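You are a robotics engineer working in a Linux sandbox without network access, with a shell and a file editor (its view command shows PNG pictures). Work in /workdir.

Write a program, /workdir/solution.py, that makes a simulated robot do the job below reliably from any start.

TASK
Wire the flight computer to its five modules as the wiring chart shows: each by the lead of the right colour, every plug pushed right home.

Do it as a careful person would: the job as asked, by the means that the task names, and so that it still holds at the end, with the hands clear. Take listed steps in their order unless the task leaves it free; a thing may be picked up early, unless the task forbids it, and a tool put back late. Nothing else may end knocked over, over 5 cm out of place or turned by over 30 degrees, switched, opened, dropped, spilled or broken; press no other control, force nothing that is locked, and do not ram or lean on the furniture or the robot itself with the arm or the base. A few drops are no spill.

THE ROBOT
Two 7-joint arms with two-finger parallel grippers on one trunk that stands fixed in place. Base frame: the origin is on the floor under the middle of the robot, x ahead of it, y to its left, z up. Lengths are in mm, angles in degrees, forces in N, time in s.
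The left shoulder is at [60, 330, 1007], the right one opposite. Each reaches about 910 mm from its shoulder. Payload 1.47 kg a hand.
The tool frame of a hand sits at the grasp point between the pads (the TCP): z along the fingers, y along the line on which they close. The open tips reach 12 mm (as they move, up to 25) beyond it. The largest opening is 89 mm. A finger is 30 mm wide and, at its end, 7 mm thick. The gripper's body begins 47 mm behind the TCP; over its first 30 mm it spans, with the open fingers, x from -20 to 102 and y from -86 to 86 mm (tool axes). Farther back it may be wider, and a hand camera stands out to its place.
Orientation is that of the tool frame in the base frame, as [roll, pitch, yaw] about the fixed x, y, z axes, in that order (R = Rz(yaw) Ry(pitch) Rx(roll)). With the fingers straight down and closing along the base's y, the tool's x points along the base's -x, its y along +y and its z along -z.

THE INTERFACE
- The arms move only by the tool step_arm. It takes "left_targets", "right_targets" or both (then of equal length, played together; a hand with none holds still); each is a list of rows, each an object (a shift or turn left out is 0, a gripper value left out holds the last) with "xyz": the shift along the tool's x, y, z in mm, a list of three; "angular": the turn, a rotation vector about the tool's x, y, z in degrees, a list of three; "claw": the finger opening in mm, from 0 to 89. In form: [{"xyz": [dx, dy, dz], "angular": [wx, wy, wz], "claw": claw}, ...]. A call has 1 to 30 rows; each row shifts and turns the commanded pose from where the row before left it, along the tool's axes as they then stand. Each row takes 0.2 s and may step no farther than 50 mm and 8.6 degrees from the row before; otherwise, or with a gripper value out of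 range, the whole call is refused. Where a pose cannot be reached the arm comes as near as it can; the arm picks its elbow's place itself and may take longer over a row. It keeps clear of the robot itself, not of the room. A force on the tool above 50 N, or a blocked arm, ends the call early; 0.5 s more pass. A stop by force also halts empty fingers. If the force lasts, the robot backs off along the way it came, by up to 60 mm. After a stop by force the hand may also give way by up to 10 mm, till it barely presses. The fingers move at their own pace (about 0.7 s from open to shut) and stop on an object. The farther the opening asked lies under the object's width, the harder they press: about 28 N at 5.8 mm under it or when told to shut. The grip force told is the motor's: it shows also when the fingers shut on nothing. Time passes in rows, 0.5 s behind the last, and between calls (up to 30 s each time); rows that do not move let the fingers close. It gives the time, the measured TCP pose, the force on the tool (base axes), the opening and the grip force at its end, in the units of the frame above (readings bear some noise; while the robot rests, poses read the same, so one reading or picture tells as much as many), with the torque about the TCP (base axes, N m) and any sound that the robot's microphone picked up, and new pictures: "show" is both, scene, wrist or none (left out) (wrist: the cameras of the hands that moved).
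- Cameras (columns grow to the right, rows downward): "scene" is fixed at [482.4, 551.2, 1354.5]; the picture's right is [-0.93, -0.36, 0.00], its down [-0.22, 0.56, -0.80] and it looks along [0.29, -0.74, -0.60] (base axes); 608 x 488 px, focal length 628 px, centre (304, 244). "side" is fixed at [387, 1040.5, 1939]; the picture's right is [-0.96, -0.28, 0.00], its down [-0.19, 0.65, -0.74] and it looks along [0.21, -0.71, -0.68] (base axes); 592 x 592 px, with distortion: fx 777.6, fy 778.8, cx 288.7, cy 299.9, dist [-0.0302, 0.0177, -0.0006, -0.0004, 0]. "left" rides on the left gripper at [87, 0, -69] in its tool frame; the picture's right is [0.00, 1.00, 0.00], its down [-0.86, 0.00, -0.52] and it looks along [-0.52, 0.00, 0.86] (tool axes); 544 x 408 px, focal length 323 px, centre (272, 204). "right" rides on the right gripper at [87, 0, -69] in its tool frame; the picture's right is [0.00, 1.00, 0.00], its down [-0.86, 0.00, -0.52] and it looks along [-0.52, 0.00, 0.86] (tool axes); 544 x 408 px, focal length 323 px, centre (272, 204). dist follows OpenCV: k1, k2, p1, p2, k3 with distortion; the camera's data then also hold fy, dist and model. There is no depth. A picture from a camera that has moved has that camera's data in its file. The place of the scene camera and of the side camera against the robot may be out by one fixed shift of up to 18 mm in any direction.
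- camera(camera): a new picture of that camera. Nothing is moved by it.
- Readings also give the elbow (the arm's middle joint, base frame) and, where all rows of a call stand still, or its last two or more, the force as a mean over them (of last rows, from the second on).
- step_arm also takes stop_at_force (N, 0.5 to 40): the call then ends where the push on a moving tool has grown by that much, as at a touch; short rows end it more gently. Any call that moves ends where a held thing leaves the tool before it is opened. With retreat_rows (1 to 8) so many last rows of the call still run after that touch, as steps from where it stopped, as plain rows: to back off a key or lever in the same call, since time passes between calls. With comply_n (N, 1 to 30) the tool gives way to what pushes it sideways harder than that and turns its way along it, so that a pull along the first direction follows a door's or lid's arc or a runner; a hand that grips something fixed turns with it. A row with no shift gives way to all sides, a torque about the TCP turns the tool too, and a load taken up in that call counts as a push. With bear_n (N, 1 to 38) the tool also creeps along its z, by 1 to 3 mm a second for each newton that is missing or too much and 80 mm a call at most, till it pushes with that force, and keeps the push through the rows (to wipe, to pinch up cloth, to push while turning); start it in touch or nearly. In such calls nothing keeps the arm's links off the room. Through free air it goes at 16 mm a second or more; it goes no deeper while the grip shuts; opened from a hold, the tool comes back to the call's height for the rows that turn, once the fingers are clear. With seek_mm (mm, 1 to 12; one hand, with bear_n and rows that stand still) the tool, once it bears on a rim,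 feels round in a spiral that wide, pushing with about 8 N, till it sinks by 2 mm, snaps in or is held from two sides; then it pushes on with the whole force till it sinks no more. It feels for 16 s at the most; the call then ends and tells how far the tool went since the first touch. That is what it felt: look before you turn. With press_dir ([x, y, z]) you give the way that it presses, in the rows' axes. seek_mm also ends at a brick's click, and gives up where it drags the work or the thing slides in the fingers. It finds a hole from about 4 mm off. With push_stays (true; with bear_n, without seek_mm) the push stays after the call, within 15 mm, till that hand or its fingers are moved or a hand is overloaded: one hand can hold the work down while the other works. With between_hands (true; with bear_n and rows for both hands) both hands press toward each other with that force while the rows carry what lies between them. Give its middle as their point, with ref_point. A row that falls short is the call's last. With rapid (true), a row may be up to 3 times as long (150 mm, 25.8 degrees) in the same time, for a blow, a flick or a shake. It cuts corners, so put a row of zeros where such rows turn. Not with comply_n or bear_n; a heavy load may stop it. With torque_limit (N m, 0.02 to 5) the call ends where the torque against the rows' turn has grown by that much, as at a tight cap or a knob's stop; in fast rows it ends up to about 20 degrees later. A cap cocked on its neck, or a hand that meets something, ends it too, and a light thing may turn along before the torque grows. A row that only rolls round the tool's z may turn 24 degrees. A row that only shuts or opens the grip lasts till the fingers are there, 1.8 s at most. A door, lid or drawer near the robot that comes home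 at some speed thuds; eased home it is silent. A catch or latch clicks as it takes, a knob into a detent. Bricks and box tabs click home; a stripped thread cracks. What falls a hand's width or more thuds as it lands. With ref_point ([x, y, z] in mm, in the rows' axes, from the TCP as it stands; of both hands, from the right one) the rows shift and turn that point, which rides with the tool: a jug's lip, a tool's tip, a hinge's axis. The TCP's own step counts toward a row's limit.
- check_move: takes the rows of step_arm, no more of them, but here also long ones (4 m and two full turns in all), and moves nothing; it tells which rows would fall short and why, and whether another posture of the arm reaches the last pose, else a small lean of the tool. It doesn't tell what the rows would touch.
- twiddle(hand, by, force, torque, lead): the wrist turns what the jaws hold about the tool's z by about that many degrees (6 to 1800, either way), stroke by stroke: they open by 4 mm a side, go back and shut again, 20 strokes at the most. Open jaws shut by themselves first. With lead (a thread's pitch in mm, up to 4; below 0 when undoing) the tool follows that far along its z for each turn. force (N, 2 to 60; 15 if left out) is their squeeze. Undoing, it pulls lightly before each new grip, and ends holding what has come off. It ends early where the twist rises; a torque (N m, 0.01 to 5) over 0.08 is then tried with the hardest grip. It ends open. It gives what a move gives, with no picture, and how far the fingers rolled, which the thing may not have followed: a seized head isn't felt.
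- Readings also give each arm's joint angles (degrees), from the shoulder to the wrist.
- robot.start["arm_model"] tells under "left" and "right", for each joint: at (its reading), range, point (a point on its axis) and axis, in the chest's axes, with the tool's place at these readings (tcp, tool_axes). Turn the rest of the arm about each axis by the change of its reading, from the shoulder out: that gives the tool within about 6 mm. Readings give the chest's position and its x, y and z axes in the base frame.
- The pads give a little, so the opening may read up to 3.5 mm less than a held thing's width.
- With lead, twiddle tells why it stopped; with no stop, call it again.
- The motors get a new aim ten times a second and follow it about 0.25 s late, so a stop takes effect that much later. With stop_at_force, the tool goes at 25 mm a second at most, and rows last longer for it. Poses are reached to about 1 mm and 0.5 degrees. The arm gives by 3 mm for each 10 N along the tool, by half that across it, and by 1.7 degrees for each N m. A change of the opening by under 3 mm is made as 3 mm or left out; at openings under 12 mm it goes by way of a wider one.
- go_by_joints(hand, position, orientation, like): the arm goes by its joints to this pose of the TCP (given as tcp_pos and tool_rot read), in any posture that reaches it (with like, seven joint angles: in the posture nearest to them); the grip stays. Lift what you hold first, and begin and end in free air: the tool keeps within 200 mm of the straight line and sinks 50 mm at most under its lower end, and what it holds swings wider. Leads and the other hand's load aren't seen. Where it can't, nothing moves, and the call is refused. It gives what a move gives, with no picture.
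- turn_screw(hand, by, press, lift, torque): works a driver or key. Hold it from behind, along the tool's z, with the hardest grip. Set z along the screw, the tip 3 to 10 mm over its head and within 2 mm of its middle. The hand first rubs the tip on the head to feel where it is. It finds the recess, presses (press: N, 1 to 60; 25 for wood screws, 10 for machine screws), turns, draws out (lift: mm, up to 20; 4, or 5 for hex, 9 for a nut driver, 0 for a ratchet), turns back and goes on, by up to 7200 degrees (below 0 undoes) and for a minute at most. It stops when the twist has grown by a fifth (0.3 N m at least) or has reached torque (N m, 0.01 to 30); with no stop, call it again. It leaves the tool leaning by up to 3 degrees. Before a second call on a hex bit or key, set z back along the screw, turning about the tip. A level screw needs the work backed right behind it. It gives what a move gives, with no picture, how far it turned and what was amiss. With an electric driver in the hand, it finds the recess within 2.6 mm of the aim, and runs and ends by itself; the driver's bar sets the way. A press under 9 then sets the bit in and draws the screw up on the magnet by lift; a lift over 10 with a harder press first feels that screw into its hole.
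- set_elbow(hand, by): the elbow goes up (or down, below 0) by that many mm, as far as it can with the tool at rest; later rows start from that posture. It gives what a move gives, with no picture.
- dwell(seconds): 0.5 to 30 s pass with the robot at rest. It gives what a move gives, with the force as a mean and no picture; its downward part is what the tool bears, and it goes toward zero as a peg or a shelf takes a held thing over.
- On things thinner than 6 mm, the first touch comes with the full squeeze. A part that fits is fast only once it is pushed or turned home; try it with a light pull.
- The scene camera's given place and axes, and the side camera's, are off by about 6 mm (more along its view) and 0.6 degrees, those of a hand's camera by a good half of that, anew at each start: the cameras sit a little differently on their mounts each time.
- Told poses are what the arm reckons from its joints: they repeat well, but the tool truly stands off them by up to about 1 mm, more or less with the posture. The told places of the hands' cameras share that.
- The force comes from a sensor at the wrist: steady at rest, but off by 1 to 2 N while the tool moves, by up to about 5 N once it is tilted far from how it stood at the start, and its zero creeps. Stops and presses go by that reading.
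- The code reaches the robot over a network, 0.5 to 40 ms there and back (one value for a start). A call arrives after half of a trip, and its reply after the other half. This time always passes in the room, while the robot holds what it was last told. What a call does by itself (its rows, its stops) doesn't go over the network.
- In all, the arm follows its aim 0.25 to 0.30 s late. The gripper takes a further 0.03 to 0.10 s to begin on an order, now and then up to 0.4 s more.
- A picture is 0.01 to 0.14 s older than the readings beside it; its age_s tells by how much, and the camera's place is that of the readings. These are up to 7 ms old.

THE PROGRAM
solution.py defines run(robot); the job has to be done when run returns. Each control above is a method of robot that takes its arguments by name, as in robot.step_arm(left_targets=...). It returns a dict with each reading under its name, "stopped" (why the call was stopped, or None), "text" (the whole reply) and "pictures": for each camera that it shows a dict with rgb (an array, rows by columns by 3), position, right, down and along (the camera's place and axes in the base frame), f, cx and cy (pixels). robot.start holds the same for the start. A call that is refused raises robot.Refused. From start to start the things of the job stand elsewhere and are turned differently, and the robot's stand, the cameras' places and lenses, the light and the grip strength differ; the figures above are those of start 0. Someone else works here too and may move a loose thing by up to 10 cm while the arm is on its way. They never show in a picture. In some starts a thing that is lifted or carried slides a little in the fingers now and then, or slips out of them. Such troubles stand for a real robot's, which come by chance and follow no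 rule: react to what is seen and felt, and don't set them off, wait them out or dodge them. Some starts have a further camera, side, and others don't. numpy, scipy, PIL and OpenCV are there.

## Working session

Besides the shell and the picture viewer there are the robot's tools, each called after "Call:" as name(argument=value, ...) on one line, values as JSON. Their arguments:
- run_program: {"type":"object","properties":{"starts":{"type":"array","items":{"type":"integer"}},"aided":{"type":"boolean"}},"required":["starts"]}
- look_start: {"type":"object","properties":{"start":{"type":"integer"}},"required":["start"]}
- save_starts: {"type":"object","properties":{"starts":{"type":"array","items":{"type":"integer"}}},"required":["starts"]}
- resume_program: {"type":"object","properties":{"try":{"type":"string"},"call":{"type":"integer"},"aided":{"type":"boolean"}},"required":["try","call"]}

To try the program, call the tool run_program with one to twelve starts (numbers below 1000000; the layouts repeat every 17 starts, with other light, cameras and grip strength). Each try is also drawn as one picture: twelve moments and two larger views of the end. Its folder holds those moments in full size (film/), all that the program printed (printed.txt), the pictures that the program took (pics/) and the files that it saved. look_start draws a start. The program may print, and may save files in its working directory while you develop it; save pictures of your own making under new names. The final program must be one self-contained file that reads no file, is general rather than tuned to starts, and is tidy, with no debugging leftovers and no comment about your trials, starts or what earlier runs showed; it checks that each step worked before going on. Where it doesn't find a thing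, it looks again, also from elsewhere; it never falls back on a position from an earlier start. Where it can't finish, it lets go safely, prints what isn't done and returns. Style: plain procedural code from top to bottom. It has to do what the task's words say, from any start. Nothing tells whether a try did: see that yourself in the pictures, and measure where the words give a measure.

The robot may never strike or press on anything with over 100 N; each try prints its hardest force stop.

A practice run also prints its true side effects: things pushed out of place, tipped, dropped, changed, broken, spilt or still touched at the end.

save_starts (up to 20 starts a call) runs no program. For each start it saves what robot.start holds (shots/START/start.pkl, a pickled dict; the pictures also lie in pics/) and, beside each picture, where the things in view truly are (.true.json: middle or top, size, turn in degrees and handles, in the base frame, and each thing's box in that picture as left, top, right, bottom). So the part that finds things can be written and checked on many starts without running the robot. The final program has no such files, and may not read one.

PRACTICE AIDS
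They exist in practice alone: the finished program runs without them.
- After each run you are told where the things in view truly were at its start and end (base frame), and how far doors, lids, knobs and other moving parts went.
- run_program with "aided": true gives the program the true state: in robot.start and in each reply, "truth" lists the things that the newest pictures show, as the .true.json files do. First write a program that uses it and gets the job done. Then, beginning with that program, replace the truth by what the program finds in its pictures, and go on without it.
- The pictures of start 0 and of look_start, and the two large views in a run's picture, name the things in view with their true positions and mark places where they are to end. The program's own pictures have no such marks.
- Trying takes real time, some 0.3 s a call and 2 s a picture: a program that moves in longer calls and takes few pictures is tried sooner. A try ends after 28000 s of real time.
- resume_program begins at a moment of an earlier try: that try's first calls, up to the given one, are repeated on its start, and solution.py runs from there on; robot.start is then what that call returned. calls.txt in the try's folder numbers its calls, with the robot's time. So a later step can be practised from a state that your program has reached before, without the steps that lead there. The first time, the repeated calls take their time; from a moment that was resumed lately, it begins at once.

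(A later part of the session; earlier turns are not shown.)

```bash
cd /workdir; cat src/c_see.py src/d_row.py
```

```text
# ---------------------------------------------------------------- the hand cameras

# The outline of one open finger in the tool frame, as seen from the camera.
FINGER_EDGES = np.array([
    [[15, 53.3, -22], [15, 53.3, -9]], [[15, 52.3, -3], [15, 52.3, 10]], [[15, 51, 11.5], [15, 47.5, 11.5]],
    [[10, 44.4, 11], [-10, 44.4, 11]], [[-14, 44.4, 7], [-14, 44.4, -22]]])
MOUNTS = {hand: np.zeros(4) for hand in HANDS}      # each camera's shift on its mount, and its roll


def snapshot(robot, hand):
    call(robot, "dwell", seconds=0.5)       # a picture is older than the readings beside it
    picture = call(robot, "camera", camera=hand)["pictures"][hand]
    return dict(picture, hand=hand, tool=pose(hand), opening=opening(hand))


def project(view, points):
    """Picture positions of points, as column + 1j * row."""
    (tcp, R), mount = view["tool"], MOUNTS[view["hand"]]
    d = np.asarray(points, float) - tcp - R @ (CAMERA + mount[:3])
    spot = (d @ view["right"] + 1j * (d @ view["down"])) / np.maximum(d @ view["along"], 1)
    return spot * view["f"] * np.exp(-1j * np.radians(mount[3])) + view["cx"] + 1j * view["cy"]


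def sight_line(view, spot):
    """The camera's place, and the direction in which it sees a picture position."""
    (tcp, R), mount = view["tool"], MOUNTS[view["hand"]]
    w = (spot - view["cx"] - 1j * view["cy"]) * np.exp(1j * np.radians(mount[3])) / view["f"]
    way = view["along"] + np.multiply.outer(w.real, view["right"]) + np.multiply.outer(w.imag, view["down"])
    return tcp + R @ (CAMERA + mount[:3]), unit(way)


def at_height(view, spot, z):
    eye, way = sight_line(view, spot)
    return eye + way * (z - eye[2]) / np.minimum(way[..., 2:], -1e-3)


def crossing(lines):
    """The point nearest to all sight lines, and how far it lies off the farthest of them."""
    across = [np.eye(3) - np.outer(way, way) for _, way in lines]
    point = np.linalg.lstsq(sum(across), sum(M @ eye for M, (eye, _) in zip(across, lines)), rcond=None)[0]
    return point, max(np.linalg.norm(M @ (point - eye)) for M, (eye, _) in zip(across, lines))


def sample(image, spots):
    return ndimage.map_coordinates(image, [spots.imag, spots.real], order=1, mode="nearest")


def calibrate(views):
    """Find how a camera sits on its mount from the outline of its own open fingers."""
    grey = np.mean([np.sqrt(np.minimum(view["rgb"].max(2), 130).astype(np.float32)) for view in views], 0)
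    edges = np.concatenate([FINGER_EDGES, FINGER_EDGES[:, ::-1] * (1, -1, 1)])
    points = np.linspace(edges[:, 0], edges[:, 1], 10, axis=1) - CAMERA
    axes, view = turn(Y, -CAMERA_TILT) @ np.column_stack([Y, -X, Z]), views[0]

    def contrast(mounts, image, gap):
        d = (points - mounts[:, None, None, :3]) @ axes
        spots = (d[..., 0] + 1j * d[..., 1]) / d[..., 2] * np.exp(-1j * np.radians(mounts[:, 3, None, None]))
        spots = spots * view["f"] + view["cx"] + 1j * view["cy"]
        out = 1j * gap * np.exp(1j * np.angle(spots[..., -1:] - spots[..., :1]))
        return (sample(image, spots + out) - sample(image, spots - out)).mean((1, 2))

    rough, fine = (cv2.GaussianBlur(grey, (0, 0), blur) for blur in (2.2, 0.8))
    mount, _ = search(lambda m: contrast(m, rough, 3), np.zeros(4), (3.5, 3.5, 3.5, 0.3), 6, 600)
    MOUNTS[view["hand"]], _ = search(lambda m: contrast(m, fine, 1), mount, (0.5, 0.5, 0.5, 0.2), 10, 100)


def box_corners(middle, size, axes=np.eye(3)):
    return middle + (np.array(list(itertools.product((-0.5, 0.5), repeat=3))) * size) @ axes.T


def paint(image, view, corners, value):
    """Fill the outline that a convex thing has in the picture."""
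    if ((corners - sight_line(view, 0j)[0]) @ view["along"]).min() > 10:
        spots = project(view, corners)
        cv2.fillConvexPoly(image, cv2.convexHull(np.int32(np.column_stack([spots.real, spots.imag]).round())), value)


def finger_boxes(tool, gap, side):
    """The corners of two boxes that cover one finger of a hand that is opened to this gap."""
    inner, end = gap / 2 - 1, 13 + (FINGER_END - 11) * (1 - (gap / 89) ** 2)
    return [box_corners(tool[0] + tool[1] @ (0.5, side * (inner + thick / 2), end - back), (33, thick, 30), tool[1])
            for thick, back in ((13, 15), (45, 45))]


def unhidden(view):
    """The pixels that the hand's own fingers do not cover."""
    mask = np.ones(view["rgb"].shape[:2], np.uint8)
    for side in (-1, 1):
        for corners in finger_boxes(view["tool"], view["opening"], side):
            paint(mask, view, corners, 0)
    return mask


def flatten(view, image, points):
    """The image as it shows on a grid of points."""
    spots = project(view, points).astype(np.complex64)
    return cv2.remap(image, spots.real.copy(), spots.imag.copy(), cv2.INTER_LINEAR)


def plan_grid(xs, ys, z):
    return np.stack(np.broadcast_arrays(xs[:, None], ys, z), -1)


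# ---------------------------------------------------------------- colours

# log(red / green) and log(blue / green) of each colour, over those of the bench top.
TINTS = {"white": (-0.10, 0.18), "yellow": (0.07, -0.80), "green": (-0.83, -0.28),
         "blue": (-0.51, 0.78), "red": (1.00, 0.20)}
BENCH_TONE = {}     # the bench top's colour in each camera


def tones(view):
    """Per pixel: the two tints and the lightness, all against the bench top."""
    logs = np.log(cv2.GaussianBlur(view["rgb"].astype(np.float32), (0, 0), 0.5) + 6)
    mix = np.float32([[1, 0, 1 / 3], [-1, -1, 1 / 3], [0, 1, 1 / 3]])
    return logs @ mix - BENCH_TONE.get(view["hand"], 0)


def learn_bench_tone(view):
    grid = plan_grid(np.arange(640.0, 860, 4), np.arange(-400.0, 100, 4), BENCH_HEIGHT)
    seen = flatten(view, unhidden(view), grid) > 0
    BENCH_TONE[view["hand"]] = np.median(flatten(view, tones(view), grid)[seen], 0)


def colour_index(tone):
    """Which of the tints each tone is nearest to."""
    return np.linalg.norm(tone[..., None, :2] - np.float32(list(TINTS.values())), axis=-1).argmin(-1)


# ---------------------------------------------------------------- the sockets

def socket_marks(view, xs, ys):
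    """How much each place on the plane of the modules' tops looks like a mark on a plain surface."""
    grid = plan_grid(xs, ys, BENCH_HEIGHT + MODULE_HEIGHT)
    grey = cv2.GaussianBlur(flatten(view, np.log(view["rgb"].max(2) + np.float32(15)), grid), (0, 0), 0.8)
    edge = np.hypot(*np.gradient(grey))
    inner, gap, outer = (cv2.boxFilter(edge, -1, size, normalize=False) for size in ((11, 15), (17, 19), (35, 23)))
    marks = cv2.GaussianBlur((inner / 165) / ((outer - gap) / 482 + 0.004), (0, 0), 1.5)
    return marks * cv2.erode(flatten(view, unhidden(view), grid), np.ones((25, 37), np.uint8))


def rough_sockets(views):
    """The ten strongest marks that lie on one line across the bench, from left to right."""
    xs, ys = np.arange(480.0, 700), np.arange(-620.0, 400)
    marks = np.max([socket_marks(view, xs, ys) for view in views], 0)
    rows, columns = np.nonzero((marks == ndimage.maximum_filter(marks, (21, 61))) & (marks > 4))
    found = np.column_stack([xs[rows], ys[columns], np.full(len(rows), BENCH_HEIGHT + MODULE_HEIGHT)])
    strength, best = marks[rows, columns], []
    for a, b in itertools.combinations(found, 2):
        if abs(a[1] - b[1]) > 150:
            near = np.nonzero(np.abs((found - a) @ unit(np.cross(b - a, Z))) < 6)[0]
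            best = max(best, near[np.argsort(-strength[near])[:10]], key=lambda picks: strength[picks].sum())
    if len(best) < 10:
        raise Trouble("the ten sockets are not in sight")
    return sorted(found[best], key=lambda point: -point[1])


def socket_outline(mouth):
    """A filter that answers to the edge of a socket with this mouth, at 5 px a mm."""
    x, y = np.abs(np.mgrid[-45:46, -45:46] / 5)
    long, short = np.array(mouth) / 2
    outside = np.hypot(x, y) - long if long == short else np.maximum(x - long, y - short)
    edge = outside * np.exp(-(outside / 0.7) ** 2)
    return np.float32(np.where(edge > 0, edge / edge[edge > 0].sum(), -edge / edge[edge < 0].sum()))


def sight_socket(view, near, mouth):
    """The sight line to a socket with this mouth near a point, and how clearly it shows."""
    offsets = np.arange(-17, 17.1, 0.2)
    grid = plan_grid(near[0] + offsets, near[1] + offsets, near[2])
    if not flatten(view, unhidden(view), grid).all():
        return None, 0
    grey = flatten(view, view["rgb"].max(2) + np.float32(15), grid)
    answer = np.abs(cv2.matchTemplate(grey / grey.mean(), socket_outline(mouth), cv2.TM_CCORR))
    row, column = np.unravel_index(answer.argmax(), answer.shape)
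    return sight_line(view, project(view, grid[row + 45, column + 45])), answer.max()


def measure_sockets(rough, wide_views, close_views):
    """Each socket's kind, its place as either hand finds it, and the tone of the box that it is in."""
    sockets, heights = [], {hand: [] for hand in HANDS}
    for near in rough:
        views = [view for view in close_views if abs(view["tool"][0][1] - near[1]) < 115]
        sights = {mouth: [sight_socket(view, near, mouth) for view in views] for mouth in MOUTHS}
        mouth = max(MOUTHS, key=lambda mouth: sum(clear for _, clear in sights[mouth]))
        lines = {hand: [line for view, (line, clear) in zip(views, sights[mouth])
                        if clear > 0.07 and view["hand"] == hand] for hand in HANDS}
        if not any(lines.values()):
            raise Trouble(f"no socket shows near {np.round(near)}")
        for hand in HANDS:
            if len(lines[hand]) > 1 and crossing(lines[hand])[1] < 1.5:
                heights[hand].append(crossing(lines[hand])[0][2])
        view = min(wide_views, key=lambda view: abs(view["tool"][0][1] - near[1]))
        beside = plan_grid(near[0] + np.arange(-8.0, 9, 2), near[1] + np.array([-14.0, -11, 11, 14]), near[2])
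        tone = np.median(flatten(view, tones(view), beside), (0, 1))
        sockets.append({"kind": MOUTHS[mouth], "lines": lines, "tone": tone})
    if min(map(len, heights.values())) < 2:
        raise Trouble("the sockets' height is unclear")
    for socket in sockets:
        for hand, lines in socket.pop("lines").items():
            if lines:
                socket[hand] = np.median([eye + way * (np.median(heights[hand]) - eye[2]) / way[2]
                                          for eye, way in lines], 0)
        socket["at"] = np.mean([socket[hand] for hand in HANDS if hand in socket], 0)
    return sockets


def looks_empty(socket, before, after):
    """Whether two pictures from the same place show a socket just as it was before anything was plugged in."""
    offsets = np.arange(-10, 10.1, 0.5)
    grid = plan_grid(socket["at"][0] + offsets, socket["at"][1] + offsets, socket["at"][2])
    old, new = (flatten(view, np.log(view["rgb"] + np.float32(15)), grid) for view in (before, after))
    match = cv2.matchTemplate(new, old[4:-4, 4:-4], cv2.TM_CCOEFF_NORMED).max()
    print(f"   socket {socket['at']} seen {flatten(before, unhidden(before), grid).all()} match {match:.2f}")  #DBG
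    return flatten(before, unhidden(before), grid).all() and match > 0.82


def sort_sockets(sockets):
    """The computer's five sockets from left to right, and the modules' sockets by the module's colour."""
    first = min(range(6), key=lambda i: sockets[i]["at"][1] - sockets[i + 4]["at"][1])
    computer, modules = sockets[first:first + 5], {}
    grey = np.median([socket["tone"][2] for socket in computer])
    for socket in sockets[:first] + sockets[first + 5:]:
        colour = list(TINTS)[colour_index(socket["tone"])]
        modules["black" if colour == "white" and socket["tone"][2] < grey - 0.3 else colour] = socket
    if len(modules) < 5:
        raise Trouble("the five modules cannot be told apart")
    return computer, modules


# ---------------------------------------------------------------- the chart

def read_chart(view, module_colours):
    """The chart's rows from the top down: the colour of the lead, and that of the module it runs to."""
    ys, zs = np.mean(BENCH["row_y"]) + np.arange(300.0, -400, -1), BENCH["table"] + np.arange(400.0, 35, -1)
    grid = np.stack(np.broadcast_arrays(BENCH["wall"], ys, zs[:, None]), -1)
    tone, seen = flatten(view, tones(view), grid), flatten(view, unhidden(view), grid) > 0
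    coloured = seen & (np.linalg.norm(tone[..., :2] - TINTS["white"], axis=2) > 0.4)
    masks = {name: coloured & (colour_index(tone) == i) for i, name in enumerate(TINTS) if name != "white"}
    masks["black"] = seen & ~coloured & (tone[..., 2] < np.percentile(tone[seen][:, 2], 70) - 0.75)
    depth = ndimage.median_filter(coloured.sum(0), 25) / max(np.percentile(coloured.sum(0), 95), 1)
    columns = (np.abs(depth - 0.3) < 0.2, 5, TINTS), (depth > 0.6, 27, module_colours)
    found = [{}, {}]
    for heights, (column, thickness, names) in zip(found, columns):
        for name in set(names) - {"white"}:
            cover = ndimage.uniform_filter1d(masks[name][:, column].sum(1) / max(column.sum(), 1), thickness)
            if cover.max() < 0.4:
                raise Trouble(f"nothing {name} shows on the chart")
            heights[name] = cover.argmax()
    marks = sorted([*found[0].values(), *found[1].values()])
    rows = np.array([mark for mark, before in zip(marks, [-99] + marks) if mark - before > 16])
    leads, modules = ({np.abs(rows - mark).argmin(): name for name, mark in heights.items()} for heights in found)
    if len(rows) != 5 or len(leads) != 4 or len(modules) != 4:
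        raise Trouble("the chart's five rows are unclear")
    return [(leads.get(row, "white"), modules.get(row, "white")) for row in range(5)]


def note_bench(computer, modules):
    """Keep the measures of the bench, and the boxes that stand on it with their colours."""
    places = np.array(sorted((socket["at"] for socket in [*computer, *modules.values()]), key=lambda at: at[1]))
    ahead, (row_x, _, top) = unit(np.cross((places[-1] - places[0]) * (1, 1, 0), Z)), places.mean(0)
    BENCH.update(row_x=row_x, row_y=(places[0, 1], places[-1, 1]), top=top, table=top - MODULE_HEIGHT,
                 wall=row_x + BENCH_DEPTH, axes=frame(ahead, Z), boxes=[], spans=[],
                 x=(row_x - 85, row_x + 295), y=(places[0, 1] - 250, places[-1, 1] + 55))
    for shade, socket in [("grey", computer[2]), *modules.items()]:
        width = computer[0]["at"][1] - computer[4]["at"][1] + 44 if shade == "grey" else 54
        for length, height, inset in ((66, MODULE_HEIGHT + 1, 0), (96, 4, 16)):
            middle = socket["at"] - 6 * ahead + (height / 2 - MODULE_HEIGHT) * Z
            BENCH["boxes"].append((shade, middle, np.array([length, width - inset, height])))


def ground(points):
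    """The height of the bench, or of what stands fixed on it, under each point."""
    heights = np.full(points.shape[:-1], BENCH["table"])
    for _, middle, size in BENCH["boxes"]:
        inside = (np.abs((points - middle) @ BENCH["axes"]) < size / 2 + 2)[..., :2].all(-1)
        heights[inside] = np.maximum(heights[inside], middle[2] + size[2] / 2)
    return heights
```

```bash
cd /workdir; cat src/e_plug.py; cat steps.sh first.sh pv.py; ls runs | tail -12
```

```text
# ---------------------------------------------------------------- the plugs

# How far towards its full tint a pixel is that lies on the very edge of a plug.
EDGE_SHARE = {"white": 0.42, "yellow": 0.5, "green": 0.38, "blue": 0.45, "red": 0.38}
ROUNDING = np.array([0.8, 0.8, 2.2])        # by how much its rounded edges make a plug's body look smaller
TAIL_WIDTHS = [7, 6.5, 6, 5, 3.4, 3.4, 3.4, 3, 3, 3, 3, 2, 2]       # of sleeve and cord, every 3 mm behind the body


def on_bench_plane(view):
    """Per pixel: the x and y at which its sight line meets the plane of the bench top."""
    if "plane" not in view:
        rows, columns = np.indices(view["rgb"].shape[:2])
        view["plane"] = np.moveaxis(at_height(view, columns + 1j * rows, BENCH["table"]), -1, 0)[:2]
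    return view["plane"]


def colour_score(view, colour):
    """Per pixel: 1 where it shows this colour of lead, -1 where it does not, 0 where that cannot be told."""
    tone, tint = tones(view), np.float32(TINTS[colour])
    along, across = (tone[..., :2] @ axis / (tint @ tint) for axis in (tint, tint[::-1] * np.float32([1, -1])))
    score = np.clip((along - EDGE_SHARE[colour]) * 4, -1, 1)
    if colour == "white":
        foreign = (np.linalg.norm(tone[..., :2] - tint, axis=2) > 0.22) | (tone[..., 2] < -0.7)
    else:
        foreign = np.abs(across) > 0.15 + 0.3 * np.abs(along)
    score = np.where(foreign, np.minimum(score, -0.4), score)
    x, y = on_bench_plane(view)
    blind = np.uint8(np.where(x > BENCH["x"][1], colour == "white", (x < BENCH["x"][0]) | (y != np.clip(y, *BENCH["y"]))))
    for shade, middle, size in BENCH["boxes"]:
        if shade == colour or (colour == "white" and shade != "yellow"):
            paint(blind, view, box_corners(middle, size, BENCH["axes"]), 1)
    score[(blind > 0) & (score > -0.5) | (unhidden(view) == 0)] = 0
    return np.float32(score)


def blurred(view, score, near, blur):
    """The score smoothed by that many mm at the distance of a point."""
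    depth = max((near - sight_line(view, 0j)[0]) @ view["along"], 40)
    return cv2.GaussianBlur(score, (0, 0), blur * view["f"] / depth)


def outline_score(views, scores, lead, middles, axes, spacing):
    """The area in mm2 of the lead's colour, less that of others, that plugs in these poses cover in a picture."""
    size, total = np.array(lead["body"]) - ROUNDING, 0
    lines = [((np.arange(n) + 0.5) / n - 0.5) * length for length in size for n in [int(np.ceil(length / spacing))]]
    stubs = [((0, 0, 1.5 + 3 * i), 3 * width) for i, width in enumerate(TAIL_WIDTHS)]
    if lead["colour"] == "white":       # bare metal has the tint of white
        stubs += [((0, y, -z), 9) for y in (-4, 0, 4) for z in np.arange(1.5, lead["tip"], 3)]
    stub, stub_area = np.array([point for point, _ in stubs], float), np.array([area for _, area in stubs])
    for view, score in zip(views, scores):
        to_eye = np.einsum("nij,ni->nj", axes, unit(sight_line(view, 0j)[0] - middles))
        points, areas = [], []
        for k in range(3):
            face = np.array(list(itertools.product(*(lines[:k] + [[size[k] / 2]] + lines[k + 1:]))))
            points.append(face * np.where(to_eye < 0, -1, 1)[:, None])
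            areas.append(np.repeat(np.abs(to_eye[:, k, None]) * size.prod() / size[k] / len(face), len(face), 1))
        slope = np.hypot(to_eye[:, 0], to_eye[:, 1])[:, None]
        in_sight = np.clip((np.abs(stub[:, 2]) * slope - size[0] / 2 * np.abs(to_eye[:, 2:])) / 3 + 0.5, 0, 1)
        points.append(np.broadcast_to(stub + np.sign(stub) * size / 2 * Z, (len(axes), *stub.shape)))
        areas.append(stub_area * np.where(stub[:, 2] > 0, slope, np.abs(to_eye[:, :1])) * in_sight)
        spots = middles[:, None] + np.concatenate(points, 1) @ axes.transpose(0, 2, 1)
        total = total + (flatten(view, score, spots) * np.concatenate(areas, 1)).sum(1)
    return total / len(views)


def refine_plug(views, scores, lead, middle, axes, spread, blur, rounds=8, count=120):
    """Shift and turn a plug's body, by about spread (mm, tilt, roll), until it fits the pictures best."""
    smooth = [blurred(view, score, middle, blur) for view, score in zip(views, scores)]

    def moved(change):
        middles = middle + change[..., :3]
        turned = axes @ Rotation.from_rotvec(change[..., 3:], degrees=True).as_matrix()
        lowest = middles[..., 2:] - np.abs(turned[..., 2, :]) @ (np.array(lead["body"])[:, None] / 2)
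        return middles + np.maximum(BENCH["table"] - 0.5 - lowest, 0) * Z, turned

    def score(change):
        middles, turned = moved(change)
        plumb = 8 * np.exp((turned[:, 2, 2] - 1) / 0.008)       # in doubt, a plug that hangs is upright
        return outline_score(views, smooth, lead, middles, turned, 2.2 * blur) + plumb

    change, fit = search(score, np.zeros(6), np.repeat(spread, (3, 2, 1)), rounds, count)
    return *moved(change), fit


def likely_places(views, scores, xs, ys, zs):
    """Where something as thick as a plug shows in all the pictures, the clearest place first."""
    grid = np.array([plan_grid(xs, ys, z) for z in zs])
    seen = [flatten(view, blurred(view, score, grid[0].mean((0, 1)), 4), grid.reshape(-1, len(ys), 3))
            for view, score in zip(views, scores)]
    lift = grid[..., 2] - ground(grid[0])
    votes = np.sum(seen, 0).reshape(lift.shape) - np.where(lift < 3, 9, np.minimum(lift / 150, 0.5))
    peaks = np.nonzero((votes == ndimage.maximum_filter(votes, (15, 9, 9))) & (votes > 0.2))
    return grid[peaks][np.argsort(-votes[peaks])]


def shown_share(views, scores, lead, middle, axes):
    """From 1 where the pictures show a plug in this pose down to -1 where they show none."""
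    shown, told, whole = (outline_score(views, [part(score) for score in scores], lead, middle[None], axes[None], 2)[0]
                          for part in (np.copy, np.abs, np.ones_like))
    return shown / max(told, 0.6 * whole)


def rough_fit(views, scores, lead, near, turns):
    """Of plugs near this place that are turned in these ways, the one that fits the pictures best."""
    tries = [(near + shift * axes[:, 2], axes) for axes in turns for shift in (-6, 0, 6)]
    smooth = [blurred(view, score, near, 2) for view, score in zip(views, scores)]
    return tries[outline_score(views, smooth, lead, *map(np.array, zip(*tries)), 4).argmax()]


def fit_plug(views, scores, lead, near):
    """The pose of the plug that lies at this rough place."""
    tails = [turn(Z, yaw) @ turn(Y, -rise) @ X for rise in (-30, 0, 30, 60) for yaw in range(0, 360, 20)]
    middle, axes = rough_fit(views, scores, lead, near, [frame(Z, tail) for tail in tails])
    fits = [refine_plug(views, scores, lead, middle, axes @ flip, (3, 12, 25), 1.6, 6)
            for flip in (np.eye(3), turn(X, 180))]
    middle, axes, _ = max(fits, key=lambda fit: fit[2])
    fits = [refine_plug(views, scores, lead, middle, axes @ turn(Z, roll), (0.8, 4, 12), 0.9)
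            for roll in range(0, 90 if lead["kind"] == "round" else 180, 45)]
    return max(fits, key=lambda fit: fit[2])[:2]


def loose_plugs(views, lead, xs, ys):
    """The poses of the lead's plugs that the pictures show in this part of the bench, the surest first."""
    scores, found = [colour_score(view, lead["colour"]) for view in views], []
    for near in likely_places(views, scores, xs, ys, BENCH["table"] + np.arange(6, 100, 4))[:6]:
        plug = fit_plug(views, scores, lead, near)
        sureness = shown_share(views, scores, lead, *plug) - (plug[0][2] - BENCH["table"]) / 300
        if sureness > 0.42 and all(np.linalg.norm(plug[0] - middle) > 12 for _, (middle, _) in found):
            found.append((sureness, plug))
    return [plug for _, plug in sorted(found, key=lambda find: -find[0])[:2]]


def hanging_plug(views, lead, near, axes):
    """The pose of the plug that hangs near this point, and is likely to be turned like these axes."""
    scores, offsets = [colour_score(view, lead["colour"]) for view in views], np.arange(-90, 91, 3.0)
    heights = near[2] + np.arange(-90, 140, 3.0)
    tilts = [turn(turn(Z, yaw) @ X, tilt) @ axes for tilt in (0, 20, 40) for yaw in range(0, 360, 30)]
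    for place in likely_places(views, scores, near[0] + offsets, near[1] + offsets, heights)[:3]:
        middle, upright, _ = refine_plug(views, scores, lead, *rough_fit(views, scores, lead, place, tilts), (3, 6, 5), 1.6)
        fits = {roll: refine_plug(views, scores, lead, middle, upright @ turn(Z, roll), (0.8, 3, 10), 0.9)
                for roll in ((0, 45) if lead["kind"] == "round" else (0, 45, 90, -45))}
        plug = fits[max(fits, key=lambda roll: fits[roll][2] * (1.03 if roll == 0 else 1))][:2]
        if shown_share(views, scores, lead, *plug) > 0.55:
            return plug
    raise Trouble("no plug is seen hanging")


def cord_pieces(views, lead, anchors):
    """Straight pieces of the lead's cord a little way from these plugs, each as a pose with z leading away."""
    scores = [blurred(view, colour_score(view, lead["colour"]), anchors[0], 0.6) for view in views]
    rays, bends, heights = (part.ravel() for part in np.meshgrid(np.radians(np.arange(0, 360, 1.5)),
                                                                 np.radians(np.arange(-48, 49, 8)), (1.7, 4, 7)))
    outward, along = (np.column_stack([np.cos(angle), np.sin(angle), 0 * angle]) for angle in (rays, rays + bends))
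    pieces = []
    for anchor, distance in itertools.product(anchors, (45, 65, 85)):
        middles = (anchor + distance * outward) * (1, 1, 0) + np.outer(BENCH["table"] + heights, Z)
        line = middles[:, None] + np.arange(-15, 16, 3)[:, None] * along[:, None]
        on, left, right = (np.min([flatten(view, score, line + side * np.cross(Z, along)[:, None])
                                   for view, score in zip(views, scores)], 0).mean(1) for side in (0, 4.5, -4.5))
        best = (on - np.maximum(left, right)).argmax()
        if on[best] > 0.2:
            pieces.append((middles[best], frame(-Z, along[best])))
    return pieces


def clutter(views, points, colours=tuple(TINTS)):
    """At which of the points some picture shows a lead with one of these colours, and none shows that it is free."""
    for view in views:
        if colours not in view:
            view[colours] = cv2.dilate(np.max([colour_score(view, colour) for colour in colours], 0), np.ones((3, 3)))
    shown = np.array([flatten(view, view[colours], points) for view in views])
    return (shown.min(0) > -0.2) & (shown.max(0) > 0.3)
#!/bin/bash
# steps.sh run start [from [n]] : one line per step
python - "$@" <<'Q'
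import sys,re
run,s=sys.argv[1:3]; t0=int(sys.argv[3]) if len(sys.argv)>3 else 0; n=int(sys.argv[4]) if len(sys.argv)>4 else 999
B=re.split(r'\n(?=\d+s call)','\n'+open(f'/workdir/runs/{run}_start{s}/log.txt').read())[1:]
out=[]
for b in B:
    m=re.match(r'(\d+)s call (\d+) pic (\d+) (\w+) done (\d) L (\w+) R (\w+)',b)
    if int(m[1])<t0: continue
    notes=[re.sub(r'the |Trouble: ','',l.strip())[:44] for l in b.split('\n') if l.startswith('Trouble') or 'slipped' in l or '!!' in l or 'Not done' in l]
    line=f"{m[4][0]}{m[5]} {m[6][0]}{m[7][0]}".replace('N','-')
    out.append((f"{m[1]}s c{m[2]} p{m[3]} " if notes else '')+line+(' '+'; '.join(notes)+'\n' if notes else ', '))
print('== start',s); print(''.join(out[:n]))
Q
#!/bin/bash
# first.sh run start from n : n blocks of the log, beginning one before the from-th troubled block
python - "$@" <<'Q'
import sys,re
run,s,k,n=sys.argv[1],sys.argv[2],int(sys.argv[3]),int(sys.argv[4])
B=re.split(r'\n(?=\d+s call)',open(f'/workdir/runs/{run}_start{s}/log.txt').read())
bad=[i for i,b in enumerate(B) if 'Trouble' in b or 'slipped' in b or 'askew' in b]
i=max(bad[k]-1,0) if k<100 else next(i for i,b in enumerate(B) if int(b.split('s')[0])>=k)
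print('== start',s)
for b in B[i:i+n]:
    print('\n'.join(re.sub(r' q \[.*','',re.sub(r' +',' ',l)).replace('off(way,side,tail) ','')[:150] for l in b.split('\n') if l.strip() and not re.match(r' *(moved|both|kinked|socket)',l)))
Q
import sys
exec(open('/workdir/dev.py').read())
# pv.py run start i j k ... [ / run start ...]
ims=[]
for part in ' '.join(sys.argv[1:]).split('/'):
    run,s,*idx=part.split()
    for i in idx:
        v=loadv(glob.glob(f'runs/{run}_start{s}/p{int(i):03d}_*.pkl')[0]); im=v['rgb'].copy()
        cv2.putText(im,f"s{s} {i} {v['hand'][0]} c{v.get('call')}",(3,14),0,.5,(255,255,0),1,cv2.LINE_AA); ims.append(im)
save(ims,3 if len(ims)!=4 else 2)
026_start3
026_start5
026_start6
026_start9
027_start11
027_start12
027_start13
027_start16
027_start4
027_start5
027_start7
027_start9
```

```bash
cd /workdir; cp -r src old/v7_src; cat t49.py; python t49.py 027 026 025 | cut -c1-170 | tail -70
```

```text
import re,sys,glob,numpy as np,collections
D=collections.defaultdict(list)
for run in sys.argv[1:]:
  for f in sorted(glob.glob(f'runs/{run}_start*/log.txt')):
    for b in re.split(r'\n(?=\d+s call)','\n'+open(f).read())[1:]:
        m=re.match(r'(\d+)s call (\d+) pic (\d+) (\w+) done (\d)',b)
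        s=re.search(r'seek (\w+) snap (\w+) (\S+)s went \[(.*?)\] turned (\S+).*?: \[(.*?)\]',b); i=re.search(r'tail\) \[(.*?)\] tilt (\w+)',b)
        if s and i and np.abs(np.array(i[1].split(),float)).max()<8:
            D[m[4]+m[5]].append([s[2]=='True',float(s[3]),*map(float,s[4].split()),*map(float,s[6].split(',')),*map(float,i[1].split())])
np.set_printoptions(precision=1,suppress=True,linewidth=200)
for k in sorted(D):
    a=np.array(D[k]); ok=a[:,0]>0
    print(k,len(a),'ok',ok.sum(),'t',np.percentile(a[ok,1],[25,50,90]),'went',a[ok,2:5].mean(0),a[ok,2:5].std(0),'touch',a[ok,5:8].mean(0),'off',a[:,8:].mean(0),a[:,8:].std(0))
    for r in a[~ok]: print('      fail',r[2:5],'off',r[8:])
blue0 21 ok 20 t [3.8 3.9 5.2] went [ -0.7  -0.4 -19.2] [1.1 0.4 1.6] touch [ -0.7  -0.3 -12.1] off [-0.6 -0.1 -1.3] [1.  0.4 1.9]
      fail [ 1.2  0.6 -7.5] off [-1.5 -0.2 -5.7]
blue1 20 ok 20 t [3.7 3.8 4.1] went [ -0.7  -0.3 -18.2] [0.7 0.5 1.4] touch [ -0.7   0.  -11.7] off [-0.1  0.1 -2.2] [0.5 0.4 1.3]
green0 21 ok 20 t [3.7 3.9 6.7] went [ -0.5  -0.3 -18.2] [0.9 0.5 1.5] touch [ -0.5  -0.1 -11.8] off [-0.5 -0.2 -1.4] [1.1 0.7 1.6]
      fail [ -2.   -0.7 -14.4] off [ 0.1  0.2 -1.4]
green1 18 ok 18 t [3.5 3.8 4.8] went [ -0.8  -0.4 -18. ] [0.8 0.5 1.4] touch [ -0.7  -0.1 -11.5] off [-0.  -0.1 -1.2] [0.6 0.5 1.6]
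red0 23 ok 19 t [4.4 4.5 5.3] went [ -0.5  -0.1 -19. ] [1.  0.7 1.3] touch [-0.6  0.1 -8.2] off [-0.8 -0.1 -1.3] [0.6 0.4 1.3]
      fail [  1.3  -0.8 -12.5] off [ 0.5 -0.4 -2.6]
      fail [  1.    0.6 -13.8] off [-1.5 -0.4 -0.3]
      fail [  0.8  -0.5 -12.5] off [-0.4  0.  -2.6]
      fail [  0.1  -0.6 -12.7] off [-1.4 -0.2  0.8]
red1 20 ok 15 t [4.2 4.5 6.3] went [ -0.8  -0.3 -18.4] [1.3 0.5 1.7] touch [-0.5  0.1 -8.6] off [-0.1  0.1 -1.9] [0.9 0.5 1.5]
      fail [  2.2  -0.1 -15.1] off [ 0.4  0.1 -0.8]
      fail [ -0.2  -1.1 -12.6] off [-0.3  0.2 -3. ]
      fail [  0.3  -2.6 -12.5] off [-0.1  0.8 -3.6]
      fail [  1.7  -1.9 -13.5] off [-0.1  0.7 -3.6]
      fail [  0.5   0.8 -15.5] off [ 0.1  0.2 -2.2]
white0 21 ok 20 t [5.7 6.9 9. ] went [ -1.8  -0.4 -13.3] [1.1 0.6 1.7] touch [ -1.7  -0.2 -10.4] off [ 0.6 -0.2 -2.4] [1.2 0.9 1.4]
      fail [ 2.9  0.6 -8.8] off [-1.5 -0.6 -1.7]
white1 18 ok 17 t [4.3 5.5 6.5] went [ -1.   -0.4 -14.1] [1.  0.8 1.5] touch [-1.  -0.  -8.9] off [ 0.1 -0.2 -1.1] [0.8 0.6 1.9]
      fail [ -0.8   0.7 -14.8] off [ 1.2 -0.   4.5]
yellow0 25 ok 21 t [3.6 3.7 4.1] went [ -0.8  -0.1 -17.8] [0.8 0.8 1. ] touch [ -0.8   0.  -12.5] off [-0.2 -0.5 -2.7] [0.8 0.9 1.3]
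      fail [-2.5 -8.1 -4. ] off [ 1.7 -2.4 -4.1]
      fail [  1.1 -11.2  -2.3] off [ 0.9 -1.9 -4.7]
      fail [ -1.1  -0.8 -16. ] off [ 0.1  0.  -1.3]
      fail [ 0.9  0.9 -2.1] off [-0.  -0.3 -5.4]
yellow1 22 ok 21 t [3.6 3.8 4.8] went [ -1.   -0.1 -18.1] [0.9 0.6 1.3] touch [ -1.   -0.2 -12.6] off [ 0.  -0.2 -2.2] [0.6 0.7 1.5]
      fail [ -3.  -10.2  -4. ] off [ 0.  -1.4 -4.2]
```

```bash
cd /workdir; ./first.sh 027 7 640 9 | cut -c1-160 | head -70; ./steps.sh 027 7; ./steps.sh 027 12; ./steps.sh 027 9
```

```text
== start 7
641s call 510 pic 98 green done 0 L None R None
 seen [673.6 -77.4 746.8] tail [1.0, 0.03, -0.08] thin [0.08, -0.0, 1.0] err [1.6 0.5 0.9] tilt 90 yaw -88.0 z [740.0, 753.0]
 seen [701.4 -39.6 746.7] tail [0.75, -0.66, 0.02] thin [-0.03, -0.01, 1.0] err [ 1.6 -1. -0.4] tilt 88 yaw -131.0 z [739.0, 755.0]
 choice left front [-19.5 0. 20.5] at [701.4 -39.6 746.7] width 15.5 cost 10 way [0.03, 0.01, -1.0]
 relook [-0.3 -0.2 0.3] tail [0.75, -0.65, -0.04] share 1.00 err [ 1.3 -1.2 0. ] tilt 88 yaw -131.0 z [739.0, 755.0]
 short -1.5 off [-2.7 1.4 2.1] F [-0.2 -0.3 0.1]
Trouble: there is no room for the fingers
688s call 544 pic 103 green done 0 L None R None
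 seen [673. -77.4 746. ] tail [1.0, 0.04, -0.02] thin [0.02, -0.0, 1.0] err [1. 0.5 0. ] tilt 90 yaw -88.0 z [740.0, 753.0]
 seen [700.6 -39.3 746.4] tail [0.76, -0.65, -0.02] thin [-0.02, -0.05, 1.0] err [ 0.8 -0.7 -0.6] tilt 88 yaw -131.0 z [739.0, 755.0]
 choice left front [-18.5 -12. 22. ] at [673. -77.4 746. ] width 15.5 cost 18 way [-0.02, -0.0, -1.0]
 relook [ 0. -0.3 0.5] tail [1.0, 0.05, -0.03] share 1.00 err [1. 0.2 0.5] tilt 90 yaw -88.0 z [740.0, 753.0]
 shut 15.6 F [-0.5 -0.5 0.2]
 in left pic 108 [-0.2 -0. -0.5] tilt 90 wanted 88
731s call 576 pic 109 green done 0 L front R None
 hangs [ 658. -220.1 905.8] off [ -0.2 48.9 -12.9] tail [-0.06, -0.12, 0.99] twist 13 awk 0.00 err [0. 1. 0.8] tilt 10 yaw 25.0 z [878.0, 931.0]
 relook [-0.1 -0.2 0.6] tail [-0.04, -0.11, 0.99] share 0.81 err [-0.1 0.8 1.4] tilt 10 yaw 25.0 z [878.0, 931.0]
Trouble: the right hand missed the lead
765s call 600 pic 113 green done 0 L front R None
 hangs [ 652.9 -267.9 906.3] off [ -5.2 1.2 -12.4] tail [0.0, 0.0, 1.0] twist 24 awk 0.00 err [ 0.9 0.1 -0.7] tilt 2 yaw 41.0 z [880.0, 932.0]
 relook [0.2 0.7 0.4] tail [0.0, 0.0, 1.0] share 0.95 err [ 1.1 0.8 -0.4] tilt 2 yaw 41.0 z [880.0, 932.0]
 shut 13.1 F [-0.5 1.1 -1.1] lean 21
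 in right pic 117 [-1. -0.4 -0.4] tilt 0 wanted 0
791s call 623 pic 118 green done 0 L front R rear
 in right pic 118 [ 0.2 -0.8 0.3] tilt 1 wanted 0
 seek right snap True 3.6s went [ -0.6 -0.3 -19.1] turned 1.9 open 13.1 F [-0.1 1.4 -0.6] ['ch: [-0.6, 0.0, -12.8]']
806s call 635 pic 120 green done 1 L front R None
 in left pic 120 [ 0.8 0.3 -0.7] tilt 76 wanted 75
 slid [-0.3 -4.6 -2. ] area 341 err [-0.1 -0.3 1.4] tilt 76 yaw -145.0 z [935.0, 960.0]
 !! refused right [ 500. -259.1 1004.8] [ -6. -16. 2. 168. -27. -40. 14.] -> [ 471.6 -260.1 958.6] [-20. 23. 9. 167. -36. -90. 67.] other [ 637.8 -197
 arrived True dF [-0.1 -0.2 -0.1] grip 16.5
 taken 13.1 15.6 dF [ 0.3 -0.6 -0.1]
 in right pic 122 [-0.8 0.9 -0.9] tilt 76 wanted 75
827s call 655 pic 123 green done 1 L None R rear
 in right pic 123 [-0.3 -0.6 -0.3] tilt 1 wanted 1
 seek right snap True 3.8s went [ -0.6 -0.2 -17.9] turned 2.3 open 12.7 F [ 0.4 1.3 -1. ] ['ch: [-0.3, 0.3, -10.1]']
Done: the blue lead, with 2 of its 2 plugs home.
Done: the white lead, with 2 of its 2 plugs home.
Done: the yellow lead, with 2 of its 2 plugs home.
Done: the red lead, with 2 of its 2 plugs home.
Done: the green lead, with 2 of its 2 plugs home.
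 END [('w', [583.0, -217.0, 783.0], 0), ('w', [583.0, -365.0, 784.0], 0), ('y', [583.0, -94.0, 781.0], 0), ('y', [583.0, -290.0, 781.0], 1), ('g', [58
== start 7
b0 --, b0 -f, b0 rf, b1 -f, b1 r-, w0 --, w0 f-, w0 fr, 256s c207 p42 w1 f- !! refused right [ 501.9 -187.3 1005. ] [ 10
w1 -r, y0 --, y0 f-, y0 fr, y1 f-, y1 -r, r0 --, r0 -f, r0 rf, r1 -f, r1 r-, g0 --, g0 -c, g0 --, g0 -c, 641s c510 p98 g0 -- there is no room for fingers
g0 --, 731s c576 p109 g0 f- right hand missed lead
g0 f-, g0 fr, 806s c635 p120 g1 f- !! refused right [ 500.  -259.1 1004.8] [ -6
g1 -r, 
== start 12
b0 --, b0 -f, b0 rf, b1 -f, b1 r-, w0 --, w0 f-, w0 fr, 270s c210 p42 w1 f- !! refused right [ 501.5 -187.7 1005.7] [ 10
w1 -r, y0 --, y0 f-, y0 fr, y1 f-, y1 -r, r0 --, r0 -f, r0 rf, r1 -f, 538s c426 p81 r1 r- !! push snap False went [  2.7  -0.2 -15.9] ; plug did not snap in
r1 c-, r1 -f, r1 r-, g0 --, g0 -c, g0 --, g0 -c, 735s c566 p102 g0 -- there is no room for fingers
g0 --, g0 f-, g0 fr, 873s c669 p120 g1 f- !! refused right [ 499.6 -260.6 1003.7] [ -7
895s c688 p123 g1 -r !! pressed red went [-0.5  0.4 -0.9] snap Fa

== start 9
b0 --, b0 -f, b0 rf, b1 -f, b1 r-, w0 --, w0 f-, w0 fr, 271s c218 p46 w1 f- right hand does not hold plug well
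w1 -c, w1 f-, w1 -r, y0 --, y0 f-, 437s c349 p68 y0 fr !! push snap False went [  5.8  -7.6 -10.5] ; plug did not snap in
y0 fc, y0 f-, y0 fr, y1 f-, y1 -r, r0 --, r0 -f, r0 rf, r1 -f, r1 r-, g0 --, g0 -c, g0 --, 777s c592 p111 g0 f- hanging plug was not taken across its thin s
812s c618 p116 g0 f- hanging plug was not taken across its thin s
g0 f-, g0 fr, 890s c681 p128 g1 f- !! refused right [ 500.6 -210.2 1003.9] [  7
913s c699 p131 g1 -r !! pressed white went [ 0.2 -0.2 -1.4] snap 
```

```bash
cd /workdir; ./first.sh 027 9 270 3 | cut -c1-160; grep -h "slid" runs/027_start*/log.txt runs/026_start*/log.txt | sed 's/ yaw.*//' | awk '{print}' | sed 's/  */ /g' | sort -t'a' -k3 -n | head -70; python pv.py 027 9 46 47 48 49
```

```text
== start 9
271s call 218 pic 46 white done 1 L front R None
 in left pic 46 [0.6 0.2 0.1] tilt 73 wanted 75
 slid [12.3 -3.6 4.7] area 40 err [-6.4 8.6 -7.7] tilt 73 yaw -145.0 z [937.0, 961.0]
 arrived True dF [ 0.2 -0.4 -0.1] grip 27.8
 taken 10.0 16.8 dF [-0.1 1.4 5. ]
 in right pic 48 [-0. -2.3 12.5] tilt 75 wanted 75
Trouble: the right hand does not hold the plug well
291s call 235 pic 49 white done 1 L None R carry
 in right pic 49 [-0.1 -2.3 12.5] tilt 75 wanted 75
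 slid [-12. 2.5 -1.7] area 94 err [-1. 0.5 2.3] tilt 75 yaw -175.0 z [939.0, 961.0]
 arrived True dF [-0.1 -0.3 0. ] grip -19.5
 taken 16.8 10.0 dF [1.6 0.2 0. ]
 in left pic 51 [ 1.4 -0.4 2.7] tilt 75 wanted 75
319s call 260 pic 52 white done 1 L front R None
 in left pic 52 [2.2 0.4 2.4] tilt 75 wanted 75
 slid [-0. -0.6 0. ] area 142 err [-2. 2.1 0.3] tilt 75 yaw -145.0 z [937.0, 958.0]
 arrived True dF [-0.2 0.4 0.1] grip 15.5
 taken 10.0 16.8 dF [ 1.4 -1.6 -0.2]
 in right pic 54 [-0.4 1.1 1.7] tilt 75 wanted 75
 slid [ 0. 0. -3.3] area 4 err [-0.1 0.5 3.9] tilt 72
 slid [ 0. -0. -0.7] area 17 err [0.6 0.4 0.7] tilt 72
 slid [ 0. 2.4 -2.3] area 18 err [-0.6 0.8 4.1] tilt 73
 slid [-0. 0. -1.1] area 26 err [ 0. -0.6 2.3] tilt 72
 slid [ 1.2 0. -1.5] area 27 err [-0. 0. 2.5] tilt 70
 slid [ 9.6 -0. -0.3] area 29 err [ 0.7 -2.1 -8.7] tilt 73
 slid [0. 0. 0.] area 30 err [ 0.1 -2.1 2. ] tilt 71
 slid [-1.5 0. 0.7] area 39 err [ 1.6 -0.9 4.9] tilt 74
 slid [12.3 -3.6 4.7] area 40 err [-6.4 8.6 -7.7] tilt 73
 slid [ -4.1 -26. 2.4] area 45 err [ 0.2 -2.4 2. ] tilt 76
 slid [-0.1 0.4 -0.7] area 56 err [ 0.1 -0.4 -0.3] tilt 75
 slid [ 1.8 2.5 -0.3] area 62 err [0.4 0.9 0.7] tilt 75
 slid [-0. 0. -0.3] area 72 err [-0.1 -0.6 1.7] tilt 72
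 slid [13.4 1.6 -3.2] area 78 err [ 0.3 0.3 -13.5] tilt 74
 slid [14.2 0. -5.3] area 82 err [ -0.3 1.3 -13.7] tilt 73
 slid [-1.1 -5.1 0.8] area 85 err [ 0.1 0.6 -0.2] tilt 75
 slid [-12. 2.5 -1.7] area 94 err [-1. 0.5 2.3] tilt 75
 slid [ 0.2 0.4 -0.8] area 100 err [ 0.8 -1. 1.4] tilt 73
 slid [21.5 4. -5.3] area 131 err [ -0.6 -2.9 -20.4] tilt 72
 slid [17.3 4.2 -5.5] area 139 err [ -0.3 0.3 -17.6] tilt 73
 slid [-0. -0.6 0. ] area 142 err [-2. 2.1 0.3] tilt 75
 slid [ 7.7 27.3 -7.5] area 149 err [ -2. 3.5 -11. ] tilt 53
 slid [-0. -2.2 -0.3] area 152 err [-0. -0.9 0.3] tilt 75
 slid [ 12.9 23. -11.6] area 158 err [ -3.3 5.8 -17.3] tilt 53
 slid [12.7 2.5 -2.8] area 159 err [ -0.6 -0.4 -11.5] tilt 73
 slid [ 12.2 25.3 -11.1] area 162 err [ -3.3 5.6 -16. ] tilt 53
 slid [ 13.1 25.2 -10.5] area 166 err [ -4. 4.6 -16.2] tilt 57
 slid [ 12.2 26.8 -10.1] area 173 err [ -4. 4.6 -15.9] tilt 57
 slid [ 8.4 22.2 -7.1] area 173 err [ -2.8 2.3 -11.2] tilt 57
 slid [ 21.1 7.3 -15.5] area 186 err [ -5.6 6.3 -26.1] tilt 57
 slid [ 16.8 14.5 -14.5] area 192 err [ -4.6 6.6 -22.1] tilt 53
 slid [ 18.9 13.8 -14.3] area 194 err [ -5.5 5.6 -23.5] tilt 57
 slid [ 20.3 14.8 -16.8] area 204 err [ -5.8 8.4 -26.1] tilt 53
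 slid [-1.7 -0.7 -0. ] area 207 err [-0.1 -2. 2.7] tilt 74
 slid [ 0.7 0. -0.6] area 222 err [ 0.4 -1.4 1.3] tilt 71
 slid [ 23. 13.5 -12.4] area 223 err [ -0.1 4.7 -21.6] tilt 73
 slid [0.6 0. 0.5] area 223 err [ 1.4 -1.1 1.4] tilt 69
 slid [ 22. 13.9 -11.9] area 226 err [ -1.5 6.1 -23.9] tilt 74
 slid [21.1 13.3 -9.6] area 234 err [ -0.8 3.7 -21.7] tilt 72
 slid [19.1 0.6 -5.6] area 236 err [ 0.1 -0.7 -18.3] tilt 71
 slid [-0.8 -0. -0.2] area 240 err [ 0.3 -0.6 0.4] tilt 75
 slid [ 19.1 20.5 -11.8] area 248 err [ -1.7 4. -19.6] tilt 71
 slid [ 5.2 43.5 -6.6] area 255 err [ 0.3 -0.4 2.1] tilt 113
 slid [-0.3 -0.1 -1.5] area 260 err [ 0.4 -2.3 1.3] tilt 72
 slid [17.5 18. -9.1] area 260 err [ -0.9 3.3 -18.4] tilt 72
 slid [-1.1 1.1 -1. ] area 265 err [ 1. -1.6 2.5] tilt 73
 slid [ 0.5 0.3 -0.4] area 266 err [0.4 1.9 1.7] tilt 71
 slid [-1.6 3. 0. ] area 267 err [0.5 1.9 2. ] tilt 73
 slid [ 1. -1.1 0.1] area 270 err [ 0.4 -1.1 1.1] tilt 72
 slid [-0.2 0.4 -0.4] area 270 err [0.7 2. 2.3] tilt 72
 slid [-0.3 -0. -1. ] area 270 err [0.1 1.9 1.2] tilt 72
 slid [ 0.3 1.2 -0.4] area 272 err [-0.2 2.4 1.6] tilt 72
 slid [0.2 5.1 0.2] area 274 err [-0.1 -1.2 2. ] tilt 82
 slid [17.3 20.9 -7.6] area 274 err [ -1.1 2.9 -17.5] tilt 73
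 slid [-0.5 0.5 0. ] area 275 err [-0.7 1.5 1.1] tilt 71
 slid [ 0.3 1.5 -0. ] area 277 err [0.7 1.8 0.8] tilt 73
 slid [-0.7 0.7 0.8] area 278 err [0.3 2.6 1.7] tilt 71
 slid [-1. 2.5 0.1] area 279 err [-0.2 -0.7 1.2] tilt 76
 slid [ 0.8 -0.5 -1. ] area 288 err [ 0.7 -1.3 2.2] tilt 72
 slid [ 0.1 1.9 -0.7] area 291 err [0.2 1.5 1. ] tilt 73
 slid [ 1.2 -2.8 -1.6] area 298 err [-0.3 1.1 2. ] tilt 75
 slid [ 0. 4.6 -1. ] area 300 err [ 1.3 -0.4 2.1] tilt 76
 slid [ 0.4 -0.7 -1.3] area 311 err [0.4 1.2 1.9] tilt 73
 slid [ 0.8 -1.2 -1.7] area 315 err [0.8 0.6 1.9] tilt 73
 slid [ 0.3 -0. -1. ] area 316 err [ 0.1 -1.6 2.5] tilt 75
 slid [-0.8 3.9 0.5] area 320 err [0.2 0.6 1.1] tilt 74
 slid [-1.9 -0.3 -1.1] area 320 err [-0.9 0.8 1.4] tilt 75
 slid [ 0.1 -0.2 -0.6] area 323 err [0.5 2. 0.4] tilt 72
 slid [ 1.1 -0.1 -1.5] area 323 err [0.3 1.8 2.4] tilt 71
 slid [ 2.1 -0.8 0. ] area 323 err [-0. -0.4 0.7] tilt 71
```

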